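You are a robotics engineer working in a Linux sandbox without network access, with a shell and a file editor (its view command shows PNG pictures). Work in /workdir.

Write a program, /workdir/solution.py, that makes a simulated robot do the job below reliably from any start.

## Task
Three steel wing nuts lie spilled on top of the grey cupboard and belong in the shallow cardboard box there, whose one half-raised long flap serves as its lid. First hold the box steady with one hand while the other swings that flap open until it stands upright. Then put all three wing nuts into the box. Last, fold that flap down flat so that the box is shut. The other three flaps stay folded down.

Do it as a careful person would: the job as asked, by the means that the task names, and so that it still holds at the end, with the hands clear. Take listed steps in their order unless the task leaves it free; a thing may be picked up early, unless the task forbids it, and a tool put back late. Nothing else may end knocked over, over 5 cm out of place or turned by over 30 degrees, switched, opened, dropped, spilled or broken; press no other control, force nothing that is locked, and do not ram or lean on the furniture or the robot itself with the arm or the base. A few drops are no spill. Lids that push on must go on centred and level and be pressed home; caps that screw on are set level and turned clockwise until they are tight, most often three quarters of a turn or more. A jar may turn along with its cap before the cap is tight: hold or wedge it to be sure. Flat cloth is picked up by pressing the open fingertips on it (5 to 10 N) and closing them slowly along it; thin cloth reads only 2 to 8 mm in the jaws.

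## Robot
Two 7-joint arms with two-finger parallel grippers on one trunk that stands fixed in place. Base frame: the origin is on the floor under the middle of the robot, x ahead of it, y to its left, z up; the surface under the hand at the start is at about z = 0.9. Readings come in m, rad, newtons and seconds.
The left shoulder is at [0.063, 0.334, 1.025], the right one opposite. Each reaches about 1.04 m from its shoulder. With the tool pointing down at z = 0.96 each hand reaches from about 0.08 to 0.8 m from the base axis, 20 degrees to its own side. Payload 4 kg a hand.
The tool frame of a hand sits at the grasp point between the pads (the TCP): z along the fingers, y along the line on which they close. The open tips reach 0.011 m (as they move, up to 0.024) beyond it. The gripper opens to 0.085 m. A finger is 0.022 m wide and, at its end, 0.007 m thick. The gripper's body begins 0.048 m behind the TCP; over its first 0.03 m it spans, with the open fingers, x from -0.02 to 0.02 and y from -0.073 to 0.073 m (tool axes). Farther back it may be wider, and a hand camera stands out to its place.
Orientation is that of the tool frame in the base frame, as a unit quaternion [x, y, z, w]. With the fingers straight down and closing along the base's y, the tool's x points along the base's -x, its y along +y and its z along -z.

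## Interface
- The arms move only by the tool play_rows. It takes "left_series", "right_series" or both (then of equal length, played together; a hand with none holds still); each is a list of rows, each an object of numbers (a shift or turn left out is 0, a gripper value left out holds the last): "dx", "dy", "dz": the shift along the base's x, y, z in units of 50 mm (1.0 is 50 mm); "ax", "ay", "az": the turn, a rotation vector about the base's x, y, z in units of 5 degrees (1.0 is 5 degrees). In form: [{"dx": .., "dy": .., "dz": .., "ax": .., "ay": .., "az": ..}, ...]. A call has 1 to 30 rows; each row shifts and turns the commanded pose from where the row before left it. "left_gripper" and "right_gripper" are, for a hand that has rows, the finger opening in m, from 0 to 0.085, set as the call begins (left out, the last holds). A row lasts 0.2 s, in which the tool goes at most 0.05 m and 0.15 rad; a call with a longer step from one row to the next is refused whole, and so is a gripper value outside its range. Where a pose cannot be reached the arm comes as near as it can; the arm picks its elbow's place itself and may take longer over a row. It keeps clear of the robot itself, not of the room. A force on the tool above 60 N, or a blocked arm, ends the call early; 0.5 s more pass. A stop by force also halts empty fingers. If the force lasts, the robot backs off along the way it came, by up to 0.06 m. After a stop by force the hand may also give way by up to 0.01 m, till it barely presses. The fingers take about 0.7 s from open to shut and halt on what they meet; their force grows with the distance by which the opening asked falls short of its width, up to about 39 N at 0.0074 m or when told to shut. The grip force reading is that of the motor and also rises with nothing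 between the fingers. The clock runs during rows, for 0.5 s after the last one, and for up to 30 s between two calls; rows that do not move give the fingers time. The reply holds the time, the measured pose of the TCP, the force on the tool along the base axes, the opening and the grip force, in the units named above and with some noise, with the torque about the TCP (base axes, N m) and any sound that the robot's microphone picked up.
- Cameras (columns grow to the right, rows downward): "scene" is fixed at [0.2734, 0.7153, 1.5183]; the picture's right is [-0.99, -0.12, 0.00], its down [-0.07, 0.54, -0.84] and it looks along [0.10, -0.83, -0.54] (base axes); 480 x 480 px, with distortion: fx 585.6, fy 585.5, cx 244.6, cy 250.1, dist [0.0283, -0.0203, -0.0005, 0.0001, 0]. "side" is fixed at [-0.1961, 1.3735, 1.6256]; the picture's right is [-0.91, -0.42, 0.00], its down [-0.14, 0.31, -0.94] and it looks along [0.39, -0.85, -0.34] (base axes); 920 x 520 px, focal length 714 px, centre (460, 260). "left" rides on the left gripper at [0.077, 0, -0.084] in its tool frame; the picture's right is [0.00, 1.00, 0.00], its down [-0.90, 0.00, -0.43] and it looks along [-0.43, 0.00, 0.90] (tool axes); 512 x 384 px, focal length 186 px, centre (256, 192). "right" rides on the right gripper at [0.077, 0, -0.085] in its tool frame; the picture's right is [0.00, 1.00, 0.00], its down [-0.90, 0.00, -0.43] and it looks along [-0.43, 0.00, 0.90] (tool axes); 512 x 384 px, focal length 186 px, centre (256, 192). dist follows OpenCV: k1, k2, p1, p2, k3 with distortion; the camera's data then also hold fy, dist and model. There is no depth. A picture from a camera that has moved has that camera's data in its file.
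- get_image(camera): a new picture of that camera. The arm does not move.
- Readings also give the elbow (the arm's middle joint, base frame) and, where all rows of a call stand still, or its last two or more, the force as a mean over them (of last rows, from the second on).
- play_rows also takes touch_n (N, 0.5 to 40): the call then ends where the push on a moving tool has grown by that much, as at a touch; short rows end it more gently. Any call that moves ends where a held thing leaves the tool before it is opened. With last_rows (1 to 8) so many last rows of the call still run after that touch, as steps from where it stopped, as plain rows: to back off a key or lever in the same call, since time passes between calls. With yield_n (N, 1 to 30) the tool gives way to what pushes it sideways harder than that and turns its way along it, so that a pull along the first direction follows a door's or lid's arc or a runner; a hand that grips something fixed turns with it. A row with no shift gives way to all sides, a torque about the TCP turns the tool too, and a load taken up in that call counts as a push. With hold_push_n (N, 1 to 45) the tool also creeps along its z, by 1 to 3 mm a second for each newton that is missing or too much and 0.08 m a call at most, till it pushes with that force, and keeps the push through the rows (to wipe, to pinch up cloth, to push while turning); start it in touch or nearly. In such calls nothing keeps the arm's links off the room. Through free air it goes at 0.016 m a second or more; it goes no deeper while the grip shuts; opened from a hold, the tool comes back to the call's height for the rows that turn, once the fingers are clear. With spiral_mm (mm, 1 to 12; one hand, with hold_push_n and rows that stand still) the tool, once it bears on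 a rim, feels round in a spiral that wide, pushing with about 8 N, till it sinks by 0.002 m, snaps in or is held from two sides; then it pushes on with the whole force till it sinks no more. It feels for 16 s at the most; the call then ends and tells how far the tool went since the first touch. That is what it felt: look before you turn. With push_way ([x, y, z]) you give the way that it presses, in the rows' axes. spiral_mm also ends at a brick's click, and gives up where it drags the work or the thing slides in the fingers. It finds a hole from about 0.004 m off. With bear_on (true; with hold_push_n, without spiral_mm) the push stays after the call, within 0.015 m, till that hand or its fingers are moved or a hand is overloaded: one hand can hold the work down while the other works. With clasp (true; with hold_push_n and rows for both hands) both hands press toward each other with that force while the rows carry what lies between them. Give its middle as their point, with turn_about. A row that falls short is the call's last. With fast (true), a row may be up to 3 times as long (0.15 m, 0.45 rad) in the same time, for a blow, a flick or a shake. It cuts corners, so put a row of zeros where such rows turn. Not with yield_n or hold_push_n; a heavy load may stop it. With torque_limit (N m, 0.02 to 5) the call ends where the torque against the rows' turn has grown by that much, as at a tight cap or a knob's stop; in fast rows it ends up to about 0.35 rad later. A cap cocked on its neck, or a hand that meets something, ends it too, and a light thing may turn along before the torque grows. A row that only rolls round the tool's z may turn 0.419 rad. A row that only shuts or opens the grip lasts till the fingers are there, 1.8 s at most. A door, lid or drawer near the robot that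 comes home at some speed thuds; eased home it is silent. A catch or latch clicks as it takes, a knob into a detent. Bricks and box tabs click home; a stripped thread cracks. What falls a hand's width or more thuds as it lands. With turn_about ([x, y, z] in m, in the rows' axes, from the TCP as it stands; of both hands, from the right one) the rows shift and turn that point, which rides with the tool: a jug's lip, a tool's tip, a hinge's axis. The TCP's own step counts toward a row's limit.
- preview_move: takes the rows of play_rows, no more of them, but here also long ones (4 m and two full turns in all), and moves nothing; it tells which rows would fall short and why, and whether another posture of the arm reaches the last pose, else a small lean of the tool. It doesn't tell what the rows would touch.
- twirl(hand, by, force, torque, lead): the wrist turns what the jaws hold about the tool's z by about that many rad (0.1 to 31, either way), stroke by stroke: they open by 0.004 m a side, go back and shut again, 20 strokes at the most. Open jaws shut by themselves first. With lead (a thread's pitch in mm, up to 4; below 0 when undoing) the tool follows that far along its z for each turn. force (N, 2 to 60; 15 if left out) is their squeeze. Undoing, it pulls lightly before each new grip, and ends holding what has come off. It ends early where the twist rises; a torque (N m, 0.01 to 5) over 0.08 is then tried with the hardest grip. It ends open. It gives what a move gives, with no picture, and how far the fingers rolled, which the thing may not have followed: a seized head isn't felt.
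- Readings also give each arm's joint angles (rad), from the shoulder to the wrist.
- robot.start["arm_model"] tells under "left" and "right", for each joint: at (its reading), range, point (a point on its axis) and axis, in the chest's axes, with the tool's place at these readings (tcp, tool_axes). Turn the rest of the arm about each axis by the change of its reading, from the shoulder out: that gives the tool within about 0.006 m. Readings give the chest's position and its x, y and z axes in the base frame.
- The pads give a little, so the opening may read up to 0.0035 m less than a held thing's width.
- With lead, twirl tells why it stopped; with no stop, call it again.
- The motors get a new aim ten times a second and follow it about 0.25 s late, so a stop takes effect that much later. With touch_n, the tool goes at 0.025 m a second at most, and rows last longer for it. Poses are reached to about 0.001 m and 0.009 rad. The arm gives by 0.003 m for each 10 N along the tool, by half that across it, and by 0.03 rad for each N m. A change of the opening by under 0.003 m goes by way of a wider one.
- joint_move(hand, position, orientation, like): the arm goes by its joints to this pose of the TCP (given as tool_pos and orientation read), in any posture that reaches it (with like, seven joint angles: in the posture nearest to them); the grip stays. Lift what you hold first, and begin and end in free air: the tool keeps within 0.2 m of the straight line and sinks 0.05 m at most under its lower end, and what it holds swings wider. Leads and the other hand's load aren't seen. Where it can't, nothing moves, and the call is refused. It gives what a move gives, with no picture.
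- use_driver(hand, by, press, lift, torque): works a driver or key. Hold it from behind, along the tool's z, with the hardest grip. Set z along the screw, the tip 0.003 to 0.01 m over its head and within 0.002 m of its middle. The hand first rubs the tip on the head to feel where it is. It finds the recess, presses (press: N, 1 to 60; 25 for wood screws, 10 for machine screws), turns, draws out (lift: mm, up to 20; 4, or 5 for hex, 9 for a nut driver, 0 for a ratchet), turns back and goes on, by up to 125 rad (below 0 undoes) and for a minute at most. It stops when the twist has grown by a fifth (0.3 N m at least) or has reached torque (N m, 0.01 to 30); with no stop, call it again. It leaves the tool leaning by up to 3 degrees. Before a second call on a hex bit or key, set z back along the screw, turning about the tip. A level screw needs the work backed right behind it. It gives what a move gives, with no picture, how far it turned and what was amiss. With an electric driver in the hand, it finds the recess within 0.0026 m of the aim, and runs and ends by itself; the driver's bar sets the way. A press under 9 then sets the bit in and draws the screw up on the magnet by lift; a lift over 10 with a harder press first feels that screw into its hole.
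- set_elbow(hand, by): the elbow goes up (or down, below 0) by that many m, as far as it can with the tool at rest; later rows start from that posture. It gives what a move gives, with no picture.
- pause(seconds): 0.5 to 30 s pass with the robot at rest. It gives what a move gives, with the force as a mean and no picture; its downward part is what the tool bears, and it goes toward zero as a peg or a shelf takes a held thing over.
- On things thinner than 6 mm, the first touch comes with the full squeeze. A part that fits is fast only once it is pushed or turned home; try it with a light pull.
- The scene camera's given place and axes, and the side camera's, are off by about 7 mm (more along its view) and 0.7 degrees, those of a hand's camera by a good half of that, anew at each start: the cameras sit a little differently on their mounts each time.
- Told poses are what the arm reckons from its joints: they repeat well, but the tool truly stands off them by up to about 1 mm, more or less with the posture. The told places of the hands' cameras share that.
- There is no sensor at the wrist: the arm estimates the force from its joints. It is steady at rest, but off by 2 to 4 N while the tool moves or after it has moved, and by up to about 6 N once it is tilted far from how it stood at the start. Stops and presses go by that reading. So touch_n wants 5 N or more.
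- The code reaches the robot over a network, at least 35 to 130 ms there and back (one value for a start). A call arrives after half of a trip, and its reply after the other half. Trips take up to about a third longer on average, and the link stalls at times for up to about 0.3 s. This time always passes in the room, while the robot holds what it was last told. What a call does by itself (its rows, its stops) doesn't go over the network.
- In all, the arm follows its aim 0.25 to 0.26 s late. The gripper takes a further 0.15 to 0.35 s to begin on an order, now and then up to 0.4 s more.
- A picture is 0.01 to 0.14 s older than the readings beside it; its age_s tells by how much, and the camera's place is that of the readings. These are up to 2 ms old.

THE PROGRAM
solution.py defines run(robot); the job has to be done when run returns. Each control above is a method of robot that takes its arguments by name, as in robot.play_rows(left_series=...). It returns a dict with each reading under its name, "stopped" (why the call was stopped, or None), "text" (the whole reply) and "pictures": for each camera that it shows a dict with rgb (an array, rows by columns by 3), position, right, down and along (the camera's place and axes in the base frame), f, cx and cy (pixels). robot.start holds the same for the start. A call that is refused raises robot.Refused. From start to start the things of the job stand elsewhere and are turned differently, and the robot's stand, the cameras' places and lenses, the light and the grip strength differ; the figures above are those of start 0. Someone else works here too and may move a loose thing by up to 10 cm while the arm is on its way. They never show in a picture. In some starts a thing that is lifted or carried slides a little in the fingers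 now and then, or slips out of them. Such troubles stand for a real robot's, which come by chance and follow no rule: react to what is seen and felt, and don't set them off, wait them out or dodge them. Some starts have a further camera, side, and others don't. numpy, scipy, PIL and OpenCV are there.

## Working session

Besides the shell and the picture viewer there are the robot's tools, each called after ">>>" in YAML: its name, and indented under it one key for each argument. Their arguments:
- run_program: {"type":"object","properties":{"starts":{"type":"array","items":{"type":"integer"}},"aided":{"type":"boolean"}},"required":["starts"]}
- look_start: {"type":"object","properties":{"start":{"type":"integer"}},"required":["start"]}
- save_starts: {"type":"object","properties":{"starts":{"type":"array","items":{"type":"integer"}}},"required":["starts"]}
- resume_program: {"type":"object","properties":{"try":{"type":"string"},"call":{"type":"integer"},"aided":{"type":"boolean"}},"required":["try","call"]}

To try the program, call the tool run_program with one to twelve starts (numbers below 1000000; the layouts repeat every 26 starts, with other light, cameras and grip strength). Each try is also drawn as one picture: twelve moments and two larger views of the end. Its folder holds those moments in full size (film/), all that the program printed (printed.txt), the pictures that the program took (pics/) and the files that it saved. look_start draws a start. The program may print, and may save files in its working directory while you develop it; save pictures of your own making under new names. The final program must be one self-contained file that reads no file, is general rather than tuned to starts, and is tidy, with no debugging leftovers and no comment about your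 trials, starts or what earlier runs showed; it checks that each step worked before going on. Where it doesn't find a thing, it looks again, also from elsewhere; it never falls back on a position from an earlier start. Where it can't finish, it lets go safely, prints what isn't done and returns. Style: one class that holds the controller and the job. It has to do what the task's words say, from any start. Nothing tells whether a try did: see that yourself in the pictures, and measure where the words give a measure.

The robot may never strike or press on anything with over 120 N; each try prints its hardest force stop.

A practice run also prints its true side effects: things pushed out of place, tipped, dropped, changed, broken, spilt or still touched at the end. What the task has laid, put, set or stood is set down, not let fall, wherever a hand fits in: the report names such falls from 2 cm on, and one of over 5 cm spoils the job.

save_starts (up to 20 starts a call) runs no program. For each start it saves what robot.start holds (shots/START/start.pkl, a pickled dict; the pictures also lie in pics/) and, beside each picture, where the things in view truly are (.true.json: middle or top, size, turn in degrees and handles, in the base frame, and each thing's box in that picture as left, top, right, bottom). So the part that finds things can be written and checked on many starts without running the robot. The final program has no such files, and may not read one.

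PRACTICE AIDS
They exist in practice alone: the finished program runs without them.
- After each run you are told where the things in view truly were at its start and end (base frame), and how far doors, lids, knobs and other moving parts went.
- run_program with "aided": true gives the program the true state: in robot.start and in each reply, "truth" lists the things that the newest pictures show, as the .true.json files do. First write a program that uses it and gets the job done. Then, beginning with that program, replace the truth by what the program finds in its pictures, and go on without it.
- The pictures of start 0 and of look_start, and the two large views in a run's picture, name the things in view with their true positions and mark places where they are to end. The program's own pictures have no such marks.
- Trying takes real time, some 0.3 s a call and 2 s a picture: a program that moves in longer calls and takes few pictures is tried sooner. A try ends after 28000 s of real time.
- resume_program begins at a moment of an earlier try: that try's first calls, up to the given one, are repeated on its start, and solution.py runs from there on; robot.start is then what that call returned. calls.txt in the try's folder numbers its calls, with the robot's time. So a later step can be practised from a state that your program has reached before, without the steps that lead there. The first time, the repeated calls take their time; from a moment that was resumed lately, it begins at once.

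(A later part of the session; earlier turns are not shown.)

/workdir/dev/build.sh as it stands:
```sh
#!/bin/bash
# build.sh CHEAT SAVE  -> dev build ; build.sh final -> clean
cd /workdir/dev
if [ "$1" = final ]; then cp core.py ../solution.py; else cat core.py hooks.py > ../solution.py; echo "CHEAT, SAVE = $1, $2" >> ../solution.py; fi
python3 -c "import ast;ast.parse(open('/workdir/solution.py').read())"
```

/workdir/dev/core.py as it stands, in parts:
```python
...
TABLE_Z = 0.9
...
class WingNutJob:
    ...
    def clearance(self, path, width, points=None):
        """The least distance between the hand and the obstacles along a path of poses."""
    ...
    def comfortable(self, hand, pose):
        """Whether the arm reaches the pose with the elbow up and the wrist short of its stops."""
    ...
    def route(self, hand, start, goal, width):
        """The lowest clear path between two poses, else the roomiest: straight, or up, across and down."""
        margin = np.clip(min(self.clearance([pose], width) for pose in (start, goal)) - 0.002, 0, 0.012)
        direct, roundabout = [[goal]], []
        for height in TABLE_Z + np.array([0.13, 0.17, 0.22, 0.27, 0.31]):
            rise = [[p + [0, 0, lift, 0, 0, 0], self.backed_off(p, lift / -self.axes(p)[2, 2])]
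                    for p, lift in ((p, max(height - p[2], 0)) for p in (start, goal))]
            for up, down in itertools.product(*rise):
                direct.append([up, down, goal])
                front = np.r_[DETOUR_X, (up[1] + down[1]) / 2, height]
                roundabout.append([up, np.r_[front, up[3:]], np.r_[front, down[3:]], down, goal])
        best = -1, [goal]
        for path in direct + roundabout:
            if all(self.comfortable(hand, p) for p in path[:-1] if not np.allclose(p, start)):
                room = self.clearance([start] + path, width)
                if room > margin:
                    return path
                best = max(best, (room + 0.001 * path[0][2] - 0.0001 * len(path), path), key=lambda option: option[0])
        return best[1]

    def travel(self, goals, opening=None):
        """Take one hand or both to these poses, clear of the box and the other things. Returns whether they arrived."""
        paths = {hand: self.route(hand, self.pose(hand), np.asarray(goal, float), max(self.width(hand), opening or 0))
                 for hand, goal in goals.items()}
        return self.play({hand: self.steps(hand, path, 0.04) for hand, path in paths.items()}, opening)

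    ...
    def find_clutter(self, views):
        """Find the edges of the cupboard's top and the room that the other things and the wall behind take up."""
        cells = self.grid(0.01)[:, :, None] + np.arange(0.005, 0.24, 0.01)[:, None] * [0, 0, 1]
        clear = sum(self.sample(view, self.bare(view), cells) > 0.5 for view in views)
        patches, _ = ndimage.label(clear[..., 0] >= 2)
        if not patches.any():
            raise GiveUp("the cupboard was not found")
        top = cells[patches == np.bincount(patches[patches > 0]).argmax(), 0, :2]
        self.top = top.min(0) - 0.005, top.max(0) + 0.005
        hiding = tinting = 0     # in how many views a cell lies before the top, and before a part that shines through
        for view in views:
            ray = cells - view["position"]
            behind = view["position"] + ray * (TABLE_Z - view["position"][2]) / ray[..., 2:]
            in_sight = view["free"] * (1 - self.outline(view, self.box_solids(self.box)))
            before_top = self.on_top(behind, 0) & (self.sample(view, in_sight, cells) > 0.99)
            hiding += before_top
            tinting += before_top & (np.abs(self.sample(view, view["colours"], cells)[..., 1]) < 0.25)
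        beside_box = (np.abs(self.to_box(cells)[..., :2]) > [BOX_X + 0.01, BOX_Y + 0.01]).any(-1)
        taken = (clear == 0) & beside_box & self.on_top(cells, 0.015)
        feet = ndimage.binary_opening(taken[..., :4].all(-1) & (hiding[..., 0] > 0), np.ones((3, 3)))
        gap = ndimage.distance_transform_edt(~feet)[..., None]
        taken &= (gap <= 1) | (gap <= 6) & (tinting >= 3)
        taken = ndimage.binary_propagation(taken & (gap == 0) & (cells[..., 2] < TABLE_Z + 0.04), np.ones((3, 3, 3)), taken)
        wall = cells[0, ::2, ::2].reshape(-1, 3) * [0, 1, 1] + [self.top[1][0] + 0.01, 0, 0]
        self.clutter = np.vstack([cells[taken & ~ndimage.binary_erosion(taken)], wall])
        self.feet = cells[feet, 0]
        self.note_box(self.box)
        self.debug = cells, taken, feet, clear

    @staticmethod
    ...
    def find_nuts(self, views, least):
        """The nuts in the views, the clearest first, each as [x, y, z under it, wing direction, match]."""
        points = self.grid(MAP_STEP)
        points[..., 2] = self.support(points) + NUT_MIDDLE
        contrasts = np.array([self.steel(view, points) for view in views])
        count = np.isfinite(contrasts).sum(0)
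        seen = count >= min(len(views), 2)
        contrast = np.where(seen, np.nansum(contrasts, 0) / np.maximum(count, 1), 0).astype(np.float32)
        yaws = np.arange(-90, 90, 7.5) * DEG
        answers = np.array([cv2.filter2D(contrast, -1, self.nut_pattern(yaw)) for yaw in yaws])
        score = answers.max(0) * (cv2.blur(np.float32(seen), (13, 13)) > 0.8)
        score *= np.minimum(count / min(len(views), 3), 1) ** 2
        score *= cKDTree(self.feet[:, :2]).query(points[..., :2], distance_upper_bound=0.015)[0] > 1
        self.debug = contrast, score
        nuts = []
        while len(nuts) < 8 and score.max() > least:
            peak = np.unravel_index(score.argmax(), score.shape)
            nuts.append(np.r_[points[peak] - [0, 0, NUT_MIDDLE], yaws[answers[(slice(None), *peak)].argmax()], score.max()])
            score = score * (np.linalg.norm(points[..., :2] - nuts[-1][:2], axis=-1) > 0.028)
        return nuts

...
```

```bash
cd /workdir && sed -n 640,1000p dev/core.py; cat dev/hooks.py
```

```text
        for _ in range(3):
            self.push_lid_up(goal)
            if self.look_at_box("right") and self.box[3] < 6 * DEG:
                return True
            if not self.holds_box():
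                break
            goal -= np.clip(self.box[3] - UPRIGHT, 0, 6 * DEG) * (self.box[3] < 20 * DEG)
        return False

    def open_lid(self):
        """Hold the box with the left hand while the right swings the lid upright."""
        for _ in range(5):
            self.survey()
            if self.hold_box():
                upright = self.raise_lid()
                self.let_go_of_box()
                if upright:
                    return
        raise GiveUp("the box could not be held and opened")

    def shut_lid(self):
        """Fold the lid down with the right hand until it is seen to lie flat."""
        self.park(*SIDE)
        presses = 0
        for _ in range(8):
            if not self.look_at_box("right"):
                self.survey()
                self.park(*SIDE)
            if presses and self.box[3] > 82 * DEG:
                return
            if self.box[3] < 35 * DEG:
                self.hook_lid()
            else:
                self.press_lid(min(7 + 3 * presses, 16))
                presses += 1
        raise GiveUp("the lid does not stay shut")

    # ------------------------------------------------------------------ the nuts

    def plan_grasp(self, hand, nut, others):
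        """The best clear grasp of a nut [x, y, z under it, wing direction]: its cost, pose and opening."""
        now = self.pose(hand)
        near = self.obstacles[np.linalg.norm(self.obstacles[:, :2] - nut[:2], axis=1) < 0.25]
        near = near[near[:, 2] > nut[2] + 0.002]
        near = np.vstack([near] + [other[:3] + [r * np.cos(other[3]), r * np.sin(other[3]), 0.012]
                                   for other in others for r in (-0.018, 0, 0.018)])
        options = []
        for askew, penalty in ((0, 0), (15, 1.5), (-15, 1.5), (30, 4), (-30, 4), (45, 10), (-45, 10), (90, 12), (78, 15), (102, 15)):
            taken = max(NUT_HUB, NUT_SPAN * abs(np.sin(askew * DEG)) + 0.004)
            for half_turns, lean, roll in itertools.product(range(-2, 3), (0, 12, -12, 24, -24), (0, 8, -8)):
                yaw = nut[3] + askew * DEG + half_turns * np.pi
                if not -60 * DEG < SIDE[hand] * yaw < 240 * DEG:
                    continue
                tilt = DEG * np.array([lean * np.cos(yaw) - roll * np.sin(yaw), lean * np.sin(yaw) + roll * np.cos(yaw)])
                pose = self.tips_at(nut[:3] + [0, 0, 0.0012], np.r_[tilt, yaw], NUT_SPAN if askew > 60 else NUT_HUB)
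                cost = penalty + lean ** 2 / 100 + abs(roll) / 2 + abs(yaw) / 2 + np.abs(pose - now)[3:].sum()
                options.append((cost, pose, taken + 0.022))
        best = np.inf, None, None
        for cost, pose, opening in sorted(options, key=lambda option: option[0]):
            if cost >= best[0]:
                break
            path = [pose, self.backed_off(pose, 0.11)]
            if all(self.comfortable(hand, p) for p in path):
                room = self.clearance(path, opening, near)
                cost += 1200 * max(0.012 - room, 0) + 100 * max(0.025 - room, 0)
                if room > 0.002 and cost < best[0]:
                    best = cost, pose, opening
        return best

    def plan_drop(self, hand, width):
        """The best pose for setting a nut on the box's floor, away from those there, with its cost."""
        now, options = self.pose(hand), []
        places = itertools.product((0.03, 0.042, 0.054), np.linspace(-0.06, 0.06, 11))
        turns = itertools.product((0, 10, 20), (0, 12, -12, 24, -24), (0, 12, 180))
        for (x, y), (lean_x, lean_y, yaw) in itertools.product(places, turns):
            turn = self.box_turn(lean_x * DEG, lean_y * DEG, SIDE[hand] * yaw * DEG)
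            crowding = sum(max(0.035 + width / 2 - np.hypot(x - px, y - py), 0) for px, py in self.packed)
            cost = (lean_x + abs(lean_y)) / 8 + abs(turn[2] - now[5]) + (yaw > 90) * 3 + 400 * crowding - 60 * abs(y)
            options.append((cost, [x, y, BOX_FLOOR], turn))
        best = np.inf, None
        near = self.obstacles[np.abs(self.to_box(self.obstacles)[:, 1]) < 0.22]
        for cost, place, turn in sorted(options, key=lambda option: option[0]):
            if cost >= best[0]:
                break
            pose = self.tips_at(self.from_box(place), turn, width)
            path = [pose, self.backed_off(pose, 0.11)]
            if all(self.comfortable(hand, p) for p in path):
                room = self.clearance(path, width + 0.012, near)
                cost += 1500 * max(0.01 - room, 0)
                if room > 0.003 and cost < best[0]:
                    best = cost, pose
        return best

    def holding(self, hand):
        return 0.0012 < self.width(hand) < NUT_SPAN + 0.005

    def pick(self, hand, nut, others):
        """Close in on a nut, looking again just above it, and lift it. Returns the grasp, or None if that failed."""
        for looks in range(4):
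            _, grasp, opening = self.plan_grasp(hand, nut, others)
            if grasp is None:
                return None
            hover = self.backed_off(grasp, 0.06)
            change = np.abs(hover - self.pose(hand))
            if looks and change[:3].max() < 0.01 and change[3:].max() < 0.3:
                break
            if not self.travel({hand: hover}, opening):
                self.mishaps[hand] += 1
                return None
            if looks == 3:
                break
            view = self.look(hand)
            seen = [n for n in self.find_nuts([view], FAINT) if not self.inside(n)]
            near = [n for n in seen if np.linalg.norm(n[:2] - nut[:2]) < (0.13 if n[4] > CLEAR else 0.02)]
            if not near:
                return None
            nut = self.pin_down(view, min(near, key=lambda n: np.linalg.norm(n[:2] - nut[:2])))
            others = [n for n in seen if n[4] > CLEAR and np.linalg.norm(n[:2] - nut[:2]) > NUT_SPAN / 2]
        self.move(hand, [hover, self.backed_off(grasp, 0.035)], opening, step=0.012)
        self.move(hand, [grasp], step=0.005, touch_n=8)
        if self.pose(hand)[2] < grasp[2] + 0.004:
            self.grip(hand, 0)
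            if self.holding(hand):
                self.move(hand, [self.backed_off(grasp, 0.025)], step=0.01)
                if self.holding(hand):
                    return grasp
            self.grip(hand, opening)
        self.move(hand, [hover], step=0.015)
        return None

    def set_down(self, hand, pose, leeway):
        """Lower the held nut until it stands and let go of it, unless it stands too high. Returns whether it was let go."""
        if self.holding(hand):
            self.move(hand, [pose], step=0.003, touch_n=6)
        done = self.holding(hand) and self.pose(hand)[2] < pose[2] + leeway
        if done:
            self.grip(hand, self.width(hand) + 0.014)
        self.move(hand, [self.backed_off(pose, 0.095)], step=0.02)
        return done

    def place(self, hand, grasp):
        """Carry the held nut low over the near flap and set it down in the box, or else back. Returns whether it is in."""
        for _ in range(3):
            _, drop = self.plan_drop(hand, self.width(hand))
            if drop is None:
                break
            above = self.backed_off(drop, 0.092 / -self.axes(drop)[2, 2])
            if not self.travel({hand: np.r_[self.from_box([-0.05, *self.to_box(above[:3])[1:]]), above[3:]]}):
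                break
            if self.holding(hand) and self.box_unmoved(hand):
                self.move(hand, [above, self.backed_off(drop, 0.032)], step=0.022)
                if self.set_down(hand, drop, 0.028):
                    return True
            if not self.holding(hand):
                break
        self.grip(hand, 0)
        if self.holding(hand):
            self.travel({hand: self.backed_off(grasp, 0.035)})
            self.set_down(hand, grasp, np.inf)
            self.mishaps[hand] += 1
        return False

    def choose_hand(self, nut, others):
        """The hand that gets this nut into the box most easily, or None if neither can."""
        costs = {hand: self.plan_grasp(hand, nut, others)[0] + self.plan_drop(hand, NUT_HUB)[0]
                 + 50 * max(-side * nut[1] - 0.1, 0) + 8 * self.mishaps[hand] for hand, side in SIDE.items()}
        hand = min(costs, key=costs.get)
        return hand if np.isfinite(costs[hand]) else None

    def pack_nuts(self):
        """Put the nuts into the box one by one; look anew for those that were missed, moved or lost on the way."""
        placed, fruitless, failures = 0, 0, []
        while fruitless < 5:
            found = [nut for nut in self.find_nuts(self.survey(), FAINT) if not self.inside(nut)]
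            clear = sum(nut[4] > CLEAR for nut in found)
            for nut in found:
                nut[4] *= 0.8 ** sum(np.linalg.norm(nut[:2] - spot) < 0.02 for spot in failures)
            found.sort(key=lambda nut: -nut[4])
            fewest, most = sorted((placed, len(self.packed)))
            nuts = [nut for k, nut in enumerate(found) if k < NUTS - (fewest if nut[4] > CLEAR else most)]
            if not nuts and most >= NUTS:
                return
            before = placed
            while nuts:
                nut = nuts.pop(0)
                hand = self.choose_hand(nut, nuts)
                self.park(*SIDE)
                grasp = self.pick(hand, nut, nuts) if hand else None
                if grasp is None:
                    failures.append(nut[:2])
                    continue
                placed += self.place(hand, grasp)
                self.look_into_box(hand)
                if min(placed, len(self.packed)) >= NUTS:
                    return
            fruitless += placed == before or placed > NUTS
        missing = NUTS - max(placed, len(self.packed))
        if missing > 0 and clear:
            raise GiveUp(f"{missing} of the wing nuts could not be put into the box, and its lid is open")
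        if missing > 0:
            print(f"Not sure: {missing} of the wing nuts can be seen neither in the box nor on the cupboard.")

    # ------------------------------------------------------------------ the job

    def run(self):
        try:
            for hand in SIDE:
                self.calibrate(hand)
            self.open_lid()
            self.pack_nuts()
            self.shut_lid()
        except (GiveUp, self.robot.Refused) as reason:
            print(f"Not done: {reason}.")
        self.park(*SIDE)


def run(robot):
    WingNutJob(robot).run()


# ---- development hooks
import pickle, time, traceback
np.set_printoptions(precision=3, suppress=True, linewidth=200)
class Dev(WingNutJob):
    n = 0
    truth = {}
    def note(self, r):
        T = r.get("truth")
        if T: self.truth = T
    def log(self, *a):
        print("%6.1f" % self.state["t"], *a, file=open("log.txt", "a"))
    def tb(self):
        if not self.truth: return ""
        b = [t for t in self.truth if t["name"] == "sample carton" and "centre" in t]
        l = [t["now"] for t in self.truth if "front flap" in t["name"]]
        return (b[0]["centre"][:2], b[0]["yaw"] - 90, l) if b else l
    def play(self, series, opening=None, **o):
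        ok = super().play(series, opening, **o); r = self.state["stopped"]
        if not ok and not r: r = "SHORT"
        self.note(self.state)
        txt = self.state["text"]
        extra = [l for l in txt.split("\n") if l.startswith("heard") or "short" in l]
        for h in series:
            self.log("  play", h, len(series[h]), opening, o.get("touch_n"), self.pose(h) / [1, 1, 1, DEG, DEG, DEG], "w", self.width(h), "F", self.state[h + "_wrist_force"], "J", np.round(self.state[h + "_joint angles"], 1), "E%.2f" % self.state[h + "_elbow"][2], (r or "").replace("the force on the tool changed by as much as was asked", "TOUCH").split(";")[0][:140], *extra)
        return ok
    def look(self, hand):
        real = self.robot.get_image
        v = super().look(hand)
        Dev.n += 1
        self.log("look", Dev.n, hand)
        if SAVE:
            keep = {k: x for k, x in v.items() if k not in ("colours",)}
            keep["free"] = (v["free"] * 255).astype(np.uint8)
            import inspect
            pickle.dump(dict(view=keep, grey=self.grey[hand], truth=self.robot.truth, box=self.box, by=inspect.stack()[1].function, poses={h: self.pose(h) for h in SIDE}, widths={h: self.width(h) for h in SIDE}, packed=list(self.packed)), open("v%03d.pkl" % Dev.n, "wb"))
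        if self.robot.truth: self.truth = self.robot.truth
        if self.robot.truth and sum(t["name"] == "wing nut" for t in self.truth) != 3: self.log("TRUTH NUTS", len(self.true_nuts()))
        return v
    def fit_box(self, views, guess):
        t = time.process_time(); box, match = super().fit_box(views, guess)
        self.log("box", len(views), None if box is None else box / [1, 1, DEG, DEG], "match %.2f" % match, "true", self.tb(), "%.1fs" % (time.process_time() - t))
        return box, match
    def plan_grasp(self, hand, nut, others):
        t = time.process_time(); r = super().plan_grasp(hand, nut, others)
        self.log("grasp", hand, nut / [1, 1, 1, DEG, 1], "none" if r[1] is None else "%.1f %s w%.3f room %.3f" % (r[0], r[1] / [1, 1, 1, DEG, DEG, DEG], r[2], self.clearance([r[1], self.backed_off(r[1], .11)], r[2])), "%.1fs" % (time.process_time() - t))
        return r
    def plan_drop(self, hand, width):
        t = time.process_time(); r = super().plan_drop(hand, width)
        self.log("drop", hand, width, "none" if r[1] is None else "%.1f %s %s room %.3f" % (r[0], self.to_box(r[1][:3]), r[1][3:] / DEG, self.clearance([r[1], self.backed_off(r[1], .11)], width + .012)), "%.1fs" % (time.process_time() - t))
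        return r
    def route(self, *a):
        r = super().route(*a)
        room = self.clearance([a[1]] + r, a[3])
        if room < 0.004 or len(r) > 3: self.log("TIGHT ROUTE %.3f" % room, a[0], a[1], *r)
        return r
    def true_nuts(self):
        return [np.array([*t["centre"][:2], t["foot_top_z"][0], t["yaw"] * DEG, 0.2]) for t in self.truth if t["name"] == "wing nut"]
    def find_nuts(self, views, least):
        t = time.process_time(); r = super().find_nuts(views, least)
        self.log("nuts", *[n / [1, 1, 1, DEG, 1] for n in r if n[4] > 0.08], "+%d" % sum(n[4] <= 0.08 for n in r), "%.1fs" % (time.process_time() - t))
        if self.truth: self.log("true", *[(t["centre"], t["yaw"], t["tilt"]) for t in self.truth if t["name"] == "wing nut"])
        if not CHEAT: return r
        N = self.true_nuts()
        for n in N: n[3] = (n[3] + np.pi / 2) % np.pi - np.pi / 2; n[2] = self.support(n[:3])
        return N
    def holds_box(self):
        self.log('HOLD', self.state['left_wrist_force'], self.width('left')); return super().holds_box()
    def pin_down(self, view, nut):
        r = super().pin_down(view, nut); self.log("pinned", r / [1, 1, 1, DEG, 1]); return r
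    def place(self, hand, grasp):
        r = super().place(hand, grasp)
        self.log("PLACED", r)
        return r
    def park(self, *hands):
        super().park(*hands)
        self.log("parked", *[np.round(self.state[h + "_joint angles"], 1) for h in hands])
    def pick(self, *a):
        r = super().pick(*a); self.log("PICKED", r is not None, self.width(a[0])); return r

class Spy:
    def __init__(self, r): self._r = r; self.truth = r.start.get("truth")
    def __getattr__(self, k): return getattr(self._r, k)
    def get_image(self, **k):
        r = self._r.get_image(**k); self.truth = r.get("truth"); return r

class Spill(Dev):
    """Perception data: lets nuts fall on the cupboard to see how they look when they lie anyhow."""
    count = 0
    def place(self, hand, grasp):
        Spill.count += 1
        if Spill.count > 9: raise GiveUp("enough")
        p = self.pose(hand); k = Spill.count
        goal = np.r_[self.from_box([-0.17, 0.14 * (k % 3 - 1) + 0.05, 0.12]), 0.3 * (k % 2), 0.25 * (k % 3 - 1), p[5]]
        goal[0] = max(goal[0], self.top[0][0] + 0.08)
        self.travel({hand: goal}); self.grip(hand, 0.04); return False
    def look_into_box(self, hand): pass
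    def plan_drop(self, hand, width): return 0, None
    def open_lid(self): self.survey()

class Fumble(Dev):
    """Recovery test: lets nuts go on the way."""
    count = 0
    spots = [[-0.05, 0.0, 0.125], [-0.135, 0.05, 0.12], [-0.02, 0.13, 0.125], [-0.15, -0.1, 0.12], [-0.07, -0.1, 0.125]]
    def place(self, hand, grasp):
        Fumble.count += 1; k = Fumble.count
        if k > len(self.spots): return super().place(hand, grasp)
        spot = list(self.spots[k - 1]); p = self.pose(hand)
        if k == 3: spot[1] *= SIDE[hand]
        goal = np.r_[self.from_box(spot), self.box_turn(0.25, 0, 0)]
        self.travel({hand: goal}); self.grip(hand, self.width(hand) + 0.014); self.log("FUMBLED"); return False

def run(robot):
    {2: Spill, 3: Fumble}.get(SAVE, Dev)(Spy(robot)).run()
```

```bash
cd /workdir/dev && cp core.py core_v2.py && python3 - <<'E'
s=open('core.py').read()
old=s[s.index("        best = -1, [goal]\n"):s.index("    def travel(self")]
new='''
        def awkward(path):
            return not all(self.comfortable(hand, p) for p in path[:-1] if not np.allclose(p, start))

        options = []
        for path in sorted(direct + roundabout, key=awkward):
            room = self.clearance([start] + path, width)
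            if room > margin:
                return path
            height = path[0][2] - TABLE_Z if len(path) > 1 else 0
            options.append((room + 0.002 * height - 0.0002 * awkward(path) - 0.00002 * len(path), path))
        return max(options, key=lambda option: option[0])[1]

'''
s=s.replace(old,new)
s=s.replace("        self.debug = cells, taken, feet, clear\n","").replace("        self.debug = contrast, score\n","")
open('core.py','w').write(s)
E
grep -n "debug\|dbg" core.py; ./build.sh 0 1; tail -2 ../solution.py; python3 -m pyflakes core.py 2>&1 | head; awk 'length>125' core.py | wc -l
```

```text
    {2: Spill, 3: Fumble}.get(SAVE, Dev)(Spy(robot)).run()
CHEAT, SAVE = 0, 1
python3.13: No module named pyflakes
3
```

>>> run_program:
  starts: [3,5,6,8,12,14]
  aided: true

```text
start 3: the program ran to its end; ended at 256 s after 149 calls; force stops 0; side effects: none; picture: runs/013_start3/film.png
truly, at the start (base frame, m): sample carton middle [0.518, -0.05, 0.937], turned 90.0 degrees; sample carton front flap middle [0.587, -0.05, 1.011], turned to 45.0 degrees (shut 90.0, open 0.0); wing nut middle [0.309, -0.036, 0.91], turned -127.0 degrees; sample carton top [0.518, -0.05, 0.908], turned 90.0 degrees; wing nut middle [0.359, -0.152, 0.91], turned 28.0 degrees; wing nut middle [0.352, 0.02, 0.91], turned 98.0 degrees; sample carton left flap middle [0.518, -0.213, 0.972], turned to 89.4 degrees (shut 90.0, open 0.0); sample carton back flap middle [0.462, -0.05, 0.982], turned to 84.0 degrees (shut 90.0, open 0.0); sample carton right flap middle [0.518, 0.113, 0.972], turned to 89.4 degrees (shut 90.0, open 0.0); glue remover spray trigger middle [0.578, 0.271, 1.08], turned to -0.0 degrees (shut 0.0, open 20.0); glue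 remover spray middle [0.578, 0.241, 1.012], turned -90.0 degrees; measuring jug middle [0.388, 0.401, 0.972], turned -90.0 degrees
truly, at the end (base frame, m): sample carton middle [0.517, -0.05, 0.937], turned 90.0 degrees; sample carton front flap middle [0.573, -0.05, 0.977], turned to 90.6 degrees (shut 90.0, open 0.0); wing nut middle [0.546, -0.111, 0.918], turned -165.0 degrees; sample carton top [0.517, -0.05, 0.908], turned 90.0 degrees; wing nut middle [0.559, -0.014, 0.918], turned -1.0 degrees; wing nut middle [0.563, -0.082, 0.918], turned 157.0 degrees; measuring jug middle [0.388, 0.401, 0.972], turned -90.0 degrees; lid middle [0.408, 0.58, 1.115], turned -90.0 degrees; glue remover spray trigger middle [0.578, 0.271, 1.08], turned to -0.0 degrees (shut 0.0, open 20.0); gear oil bottle middle [0.408, 0.58, 1.011], turned -90.0 degrees; sample carton left flap middle [0.518, -0.213, 0.972], turned to 90.0 degrees (shut 90.0, open 0.0); glue remover spray middle [0.578, 0.241, 1.012], turned -90.0 degrees; sample carton right flap middle [0.517, 0.113, 0.972], turned to 90.0 degrees (shut 90.0, open 0.0); sample carton back flap middle [0.462, -0.05, 0.977], turned to 90.4 degrees (shut 90.0, open 0.0); funnel middle [0.588, 0.5, 0.962], turned -90.0 degrees
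truly, parts that move: sample carton front flap turns from 90 (shut) to 0 (open) degrees: 45 at the start, 0.3 to 90.6 on the way, 90.6 at the end; sample carton left flap turns from 90 (shut) to 0 (open) degrees: 89.4 at the start, 89.4 to 90.1 on the way, 90 at the end; sample carton back flap turns from 90 (shut) to 0 (open) degrees: 84 at the start, 84 to 90.6 on the way, 90.4 at the end; sample carton right flap turns from 90 (shut) to 0 (open) degrees: 89.4 at the start, 89.4 to 90.1 on the way, 90 at the end; glue remover spray trigger turns from 0 (shut) to 20 (open) degrees: -0 at the start, -0 to -0 on the way, -0 at the end

start 5: the program ran to its end; ended at 219 s after 139 calls; force stops 0; side effects: none; picture: runs/013_start5/film.png
truly, at the start (base frame, m): sample carton middle [0.579, -0.054, 0.937], turned 93.0 degrees; sample carton front flap middle [0.648, -0.05, 1.011], turned to 45.0 degrees (shut 90.0, open 0.0); wing nut middle [0.387, -0.058, 0.91], turned 28.0 degrees; wing nut middle [0.432, 0.217, 0.91], turned 70.0 degrees; wing nut middle [0.419, 0.093, 0.91], turned 177.0 degrees; sample carton back flap middle [0.523, -0.057, 0.982], turned to 84.0 degrees (shut 90.0, open 0.0); sample carton right flap middle [0.57, 0.109, 0.972], turned to 89.4 degrees (shut 90.0, open 0.0); sample carton left flap middle [0.588, -0.217, 0.972], turned to 89.4 degrees (shut 90.0, open 0.0); glue remover spray trigger middle [0.629, 0.271, 1.08], turned to -0.0 degrees (shut 0.0, open 20.0); measuring jug middle [0.439, 0.4, 0.972], turned -90.0 degrees; glue remover spray middle [0.629, 0.24, 1.012], turned -90.0 degrees
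truly, at the end (base frame, m): sample carton middle [0.579, -0.054, 0.937], turned 93.0 degrees; sample carton front flap middle [0.682, -0.049, 1.024], turned to -0.2 degrees (shut 90.0, open 0.0); wing nut middle [0.61, -0.088, 0.918], turned 4.0 degrees; wing nut middle [0.442, 0.306, 0.91], turned 61.0 degrees; wing nut middle [0.608, -0.015, 0.918], turned -176.0 degrees; measuring jug middle [0.439, 0.4, 0.972], turned -90.0 degrees; lid middle [0.459, 0.58, 1.115], turned -90.0 degrees; gear oil bottle middle [0.459, 0.58, 1.011], turned -90.0 degrees; glue remover spray trigger middle [0.629, 0.271, 1.08], turned to -0.0 degrees (shut 0.0, open 20.0); sample carton left flap middle [0.588, -0.217, 0.972], turned to 90.0 degrees (shut 90.0, open 0.0); glue remover spray middle [0.629, 0.24, 1.012], turned -90.0 degrees; sample carton back flap middle [0.523, -0.057, 0.977], turned to 90.6 degrees (shut 90.0, open 0.0); sample carton right flap middle [0.57, 0.108, 0.972], turned to 90.0 degrees (shut 90.0, open 0.0)
truly, parts that move: sample carton front flap turns from 90 (shut) to 0 (open) degrees: 45 at the start, -0.2 to 45 on the way, -0.2 at the end; sample carton back flap turns from 90 (shut) to 0 (open) degrees: 84 at the start, 84 to 90.6 on the way, 90.6 at the end; sample carton right flap turns from 90 (shut) to 0 (open) degrees: 89.4 at the start, 89.4 to 90.1 on the way, 90 at the end; sample carton left flap turns from 90 (shut) to 0 (open) degrees: 89.4 at the start, 89.4 to 90.1 on the way, 90 at the end; glue remover spray trigger turns from 0 (shut) to 20 (open) degrees: -0 at the start, -0 to -0 on the way, -0 at the end
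Not done: 1 of the wing nuts could not be put into the box, and its lid is open.

start 6: the program ran to its end; ended at 326 s after 159 calls; force stops 0; side effects: none; picture: runs/013_start6/film.png
truly, at the start (base frame, m): sample carton middle [0.56, -0.156, 0.937], turned 90.0 degrees; sample carton front flap middle [0.629, -0.156, 1.011], turned to 45.0 degrees (shut 90.0, open 0.0); wing nut middle [0.384, -0.257, 0.91], turned 166.0 degrees; sample carton top [0.56, -0.156, 0.908], turned 90.0 degrees; wing nut middle [0.323, 0.067, 0.91], turned 111.0 degrees; wing nut middle [0.32, -0.217, 0.91], turned -83.0 degrees; glue remover spray trigger middle [0.62, 0.164, 1.08], turned to -0.0 degrees (shut 0.0, open 20.0); sample carton right flap middle [0.56, 0.007, 0.972], turned to 89.4 degrees (shut 90.0, open 0.0); sample carton back flap middle [0.504, -0.156, 0.982], turned to 84.0 degrees (shut 90.0, open 0.0); sample carton left flap middle [0.56, -0.319, 0.972], turned to 89.4 degrees (shut 90.0, open 0.0); glue remover spray middle [0.62, 0.134, 1.012], turned -90.0 degrees; measuring jug middle [0.43, 0.294, 0.972], turned -90.0 degrees; lid middle [0.45, 0.474, 1.115], turned -90.0 degrees
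truly, at the end (base frame, m): sample carton middle [0.561, -0.156, 0.937], turned 90.0 degrees; sample carton front flap middle [0.616, -0.156, 0.977], turned to 90.6 degrees (shut 90.0, open 0.0); wing nut middle [0.607, -0.157, 0.918], turned -180.0 degrees; sample carton top [0.561, -0.156, 0.908], turned 90.0 degrees; wing nut middle [0.594, -0.122, 0.918], turned 179.0 degrees; wing nut middle [0.595, -0.193, 0.918], turned 0.0 degrees; lid middle [0.45, 0.474, 1.115], turned -90.0 degrees; measuring jug middle [0.43, 0.294, 0.972], turned -90.0 degrees; gear oil bottle middle [0.45, 0.474, 1.011], turned -90.0 degrees; sample carton left flap middle [0.561, -0.319, 0.972], turned to 90.1 degrees (shut 90.0, open 0.0); sample carton back flap middle [0.505, -0.156, 0.977], turned to 90.2 degrees (shut 90.0, open 0.0); glue remover spray trigger middle [0.62, 0.164, 1.08], turned to -0.0 degrees (shut 0.0, open 20.0); funnel middle [0.63, 0.394, 0.962], turned -90.0 degrees
truly, parts that move: sample carton front flap turns from 90 (shut) to 0 (open) degrees: 45 at the start, -2.3 to 90.7 on the way, 90.6 at the end; glue remover spray trigger turns from 0 (shut) to 20 (open) degrees: -0 at the start, -0 to -0 on the way, -0 at the end; sample carton right flap turns from 90 (shut) to 0 (open) degrees: 89.4 at the start, 89.4 to 90.4 on the way, 90.1 at the end; sample carton back flap turns from 90 (shut) to 0 (open) degrees: 84 at the start, 84 to 90.6 on the way, 90.2 at the end; sample carton left flap turns from 90 (shut) to 0 (open) degrees: 89.4 at the start, 89.4 to 90.4 on the way, 90.1 at the end
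Not done: the lid does not stay shut.

start 8: the program ran to its end; ended at 323 s after 197 calls; force stops 0; side effects: none; picture: runs/013_start8/film.png
truly, at the start (base frame, m): sample carton middle [0.606, -0.087, 0.937], turned 91.0 degrees; sample carton front flap middle [0.675, -0.086, 1.011], turned to 45.0 degrees (shut 90.0, open 0.0); wing nut middle [0.394, -0.019, 0.91], turned 62.0 degrees; sample carton top [0.606, -0.087, 0.908], turned 91.0 degrees; wing nut middle [0.381, 0.119, 0.91], turned 51.0 degrees; wing nut middle [0.372, 0.258, 0.91], turned -155.0 degrees; glue remover spray trigger middle [0.621, 0.271, 1.08], turned to -0.0 degrees (shut 0.0, open 20.0); sample carton back flap middle [0.55, -0.087, 0.982], turned to 84.0 degrees (shut 90.0, open 0.0); sample carton right flap middle [0.605, 0.076, 0.972], turned to 89.4 degrees (shut 90.0, open 0.0); measuring jug middle [0.431, 0.401, 0.972], turned -90.0 degrees; glue remover spray middle [0.621, 0.241, 1.012], turned -90.0 degrees; sample carton left flap middle [0.608, -0.25, 0.972], turned to 89.4 degrees (shut 90.0, open 0.0); lid middle [0.451, 0.58, 1.115], turned -90.0 degrees
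truly, at the end (base frame, m): sample carton middle [0.606, -0.087, 0.937], turned 91.0 degrees; sample carton front flap middle [0.661, -0.086, 0.977], turned to 90.6 degrees (shut 90.0, open 0.0); wing nut middle [0.64, -0.083, 0.914], turned 150.0 degrees; sample carton top [0.606, -0.087, 0.908], turned 91.0 degrees; wing nut middle [0.637, -0.124, 0.918], turned -180.0 degrees; wing nut middle [0.635, -0.052, 0.918], turned -180.0 degrees; measuring jug middle [0.431, 0.401, 0.972], turned -90.0 degrees; lid middle [0.451, 0.58, 1.115], turned -90.0 degrees; gear oil bottle middle [0.451, 0.58, 1.011], turned -90.0 degrees; glue remover spray trigger middle [0.621, 0.271, 1.08], turned to -0.0 degrees (shut 0.0, open 20.0); sample carton left flap middle [0.607, -0.25, 0.972], turned to 90.0 degrees (shut 90.0, open 0.0); glue remover spray middle [0.621, 0.241, 1.012], turned -90.0 degrees; sample carton back flap middle [0.55, -0.087, 0.977], turned to 90.4 degrees (shut 90.0, open 0.0)
truly, parts that move: sample carton front flap turns from 90 (shut) to 0 (open) degrees: 45 at the start, 0.1 to 90.6 on the way, 90.6 at the end; glue remover spray trigger turns from 0 (shut) to 20 (open) degrees: -0 at the start, -0 to -0 on the way, -0 at the end; sample carton back flap turns from 90 (shut) to 0 (open) degrees: 84 at the start, 84 to 90.6 on the way, 90.4 at the end; sample carton right flap turns from 90 (shut) to 0 (open) degrees: 89.4 at the start, 89.4 to 90.1 on the way, 90 at the end; sample carton left flap turns from 90 (shut) to 0 (open) degrees: 89.4 at the start, 89.4 to 90.1 on the way, 90 at the end

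start 12: the program ran to its end; ended at 190 s after 109 calls; force stops 0; side effects: none; picture: runs/013_start12/film.png
truly, at the start (base frame, m): sample carton middle [0.556, -0.071, 0.937], turned 85.0 degrees; sample carton front flap middle [0.625, -0.077, 1.011], turned to 45.0 degrees (shut 90.0, open 0.0); wing nut middle [0.391, -0.11, 0.91], turned 153.0 degrees; sample carton top [0.556, -0.071, 0.908], turned 85.0 degrees; wing nut middle [0.388, 0.043, 0.91], turned 125.0 degrees; wing nut middle [0.387, 0.215, 0.91], turned 6.0 degrees; sample carton back flap middle [0.5, -0.066, 0.982], turned to 84.0 degrees (shut 90.0, open 0.0); sample carton right flap middle [0.57, 0.091, 0.972], turned to 89.4 degrees (shut 90.0, open 0.0); sample carton left flap middle [0.542, -0.233, 0.972], turned to 89.4 degrees (shut 90.0, open 0.0); glue remover spray trigger middle [0.614, 0.271, 1.08], turned to -0.0 degrees (shut 0.0, open 20.0); glue remover spray middle [0.614, 0.24, 1.012], turned -90.0 degrees; measuring jug middle [0.424, 0.4, 0.972], turned -90.0 degrees
truly, at the end (base frame, m): sample carton middle [0.556, -0.071, 0.937], turned 85.0 degrees; sample carton front flap middle [0.611, -0.076, 0.977], turned to 90.6 degrees (shut 90.0, open 0.0); wing nut middle [0.59, -0.041, 0.918], turned 177.0 degrees; sample carton top [0.556, -0.071, 0.908], turned 85.0 degrees; wing nut middle [0.583, -0.112, 0.918], turned 177.0 degrees; wing nut middle [0.599, -0.079, 0.918], turned -5.0 degrees; measuring jug middle [0.424, 0.4, 0.972], turned -90.0 degrees; lid middle [0.444, 0.58, 1.115], turned -90.0 degrees; glue remover spray trigger middle [0.614, 0.271, 1.08], turned to -0.0 degrees (shut 0.0, open 20.0); sample carton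 left flap middle [0.542, -0.233, 0.972], turned to 90.0 degrees (shut 90.0, open 0.0); gear oil bottle middle [0.444, 0.58, 1.011], turned -90.0 degrees; glue remover spray middle [0.614, 0.24, 1.012], turned -90.0 degrees; sample carton back flap middle [0.5, -0.066, 0.977], turned to 90.4 degrees (shut 90.0, open 0.0); sample carton right flap middle [0.57, 0.091, 0.972], turned to 90.0 degrees (shut 90.0, open 0.0)
truly, parts that move: sample carton front flap turns from 90 (shut) to 0 (open) degrees: 45 at the start, -1.5 to 90.6 on the way, 90.6 at the end; sample carton back flap turns from 90 (shut) to 0 (open) degrees: 84 at the start, 84 to 90.6 on the way, 90.4 at the end; sample carton right flap turns from 90 (shut) to 0 (open) degrees: 89.4 at the start, 89.4 to 90.2 on the way, 90 at the end; sample carton left flap turns from 90 (shut) to 0 (open) degrees: 89.4 at the start, 89.4 to 90.2 on the way, 90 at the end; glue remover spray trigger turns from 0 (shut) to 20 (open) degrees: -0 at the start, -0 to -0 on the way, -0 at the end

start 14: the program ran to its end; ended at 216 s after 118 calls; force stops 0; side effects: none; picture: runs/013_start14/film.png
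truly, at the start (base frame, m): sample carton middle [0.609, -0.023, 0.937], turned 93.0 degrees; sample carton front flap middle [0.678, -0.02, 1.011], turned to 45.0 degrees (shut 90.0, open 0.0); wing nut middle [0.453, 0.013, 0.91], turned 156.0 degrees; sample carton top [0.609, -0.023, 0.908], turned 93.0 degrees; wing nut middle [0.456, -0.16, 0.91], turned 94.0 degrees; wing nut middle [0.365, 0.042, 0.91], turned -60.0 degrees; sample carton back flap middle [0.553, -0.026, 0.982], turned to 84.0 degrees (shut 90.0, open 0.0); sample carton right flap middle [0.601, 0.14, 0.972], turned to 89.4 degrees (shut 90.0, open 0.0); sample carton left flap middle [0.617, -0.186, 0.972], turned to 89.4 degrees (shut 90.0, open 0.0); glue remover spray trigger middle [0.653, 0.321, 1.08], turned to -0.0 degrees (shut 0.0, open 20.0); glue remover spray middle [0.653, 0.29, 1.012], turned -90.0 degrees; measuring jug middle [0.463, 0.45, 0.972], turned -90.0 degrees
truly, at the end (base frame, m): sample carton middle [0.61, -0.023, 0.937], turned 93.0 degrees; sample carton front flap middle [0.665, -0.02, 0.977], turned to 90.6 degrees (shut 90.0, open 0.0); wing nut middle [0.651, -0.058, 0.918], turned 164.0 degrees; sample carton top [0.61, -0.023, 0.908], turned 93.0 degrees; wing nut middle [0.642, -0.04, 0.918], turned 108.0 degrees; wing nut middle [0.65, 0.013, 0.918], turned 2.0 degrees; measuring jug middle [0.463, 0.45, 0.972], turned -90.0 degrees; lid middle [0.483, 0.63, 1.115], turned -90.0 degrees; glue remover spray trigger middle [0.653, 0.321, 1.08], turned to -0.0 degrees (shut 0.0, open 20.0); gear oil bottle middle [0.483, 0.63, 1.011], turned -90.0 degrees; sample carton left flap middle [0.617, -0.186, 0.971], turned to 90.6 degrees (shut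 90.0, open 0.0); glue remover spray middle [0.653, 0.29, 1.012], turned -90.0 degrees; sample carton right flap middle [0.602, 0.14, 0.971], turned to 90.6 degrees (shut 90.0, open 0.0)
truly, parts that move: sample carton front flap turns from 90 (shut) to 0 (open) degrees: 45 at the start, 0.3 to 90.6 on the way, 90.6 at the end; sample carton back flap turns from 90 (shut) to 0 (open) degrees: 84 at the start, 84 to 90.6 on the way, 90.3 at the end; sample carton right flap turns from 90 (shut) to 0 (open) degrees: 89.4 at the start, 89.4 to 91.1 on the way, 90.6 at the end; sample carton left flap turns from 90 (shut) to 0 (open) degrees: 89.4 at the start, 89.4 to 91.1 on the way, 90.6 at the end; glue remover spray trigger turns from 0 (shut) to 20 (open) degrees: -0 at the start, -0 to -0 on the way, -0 at the end
```

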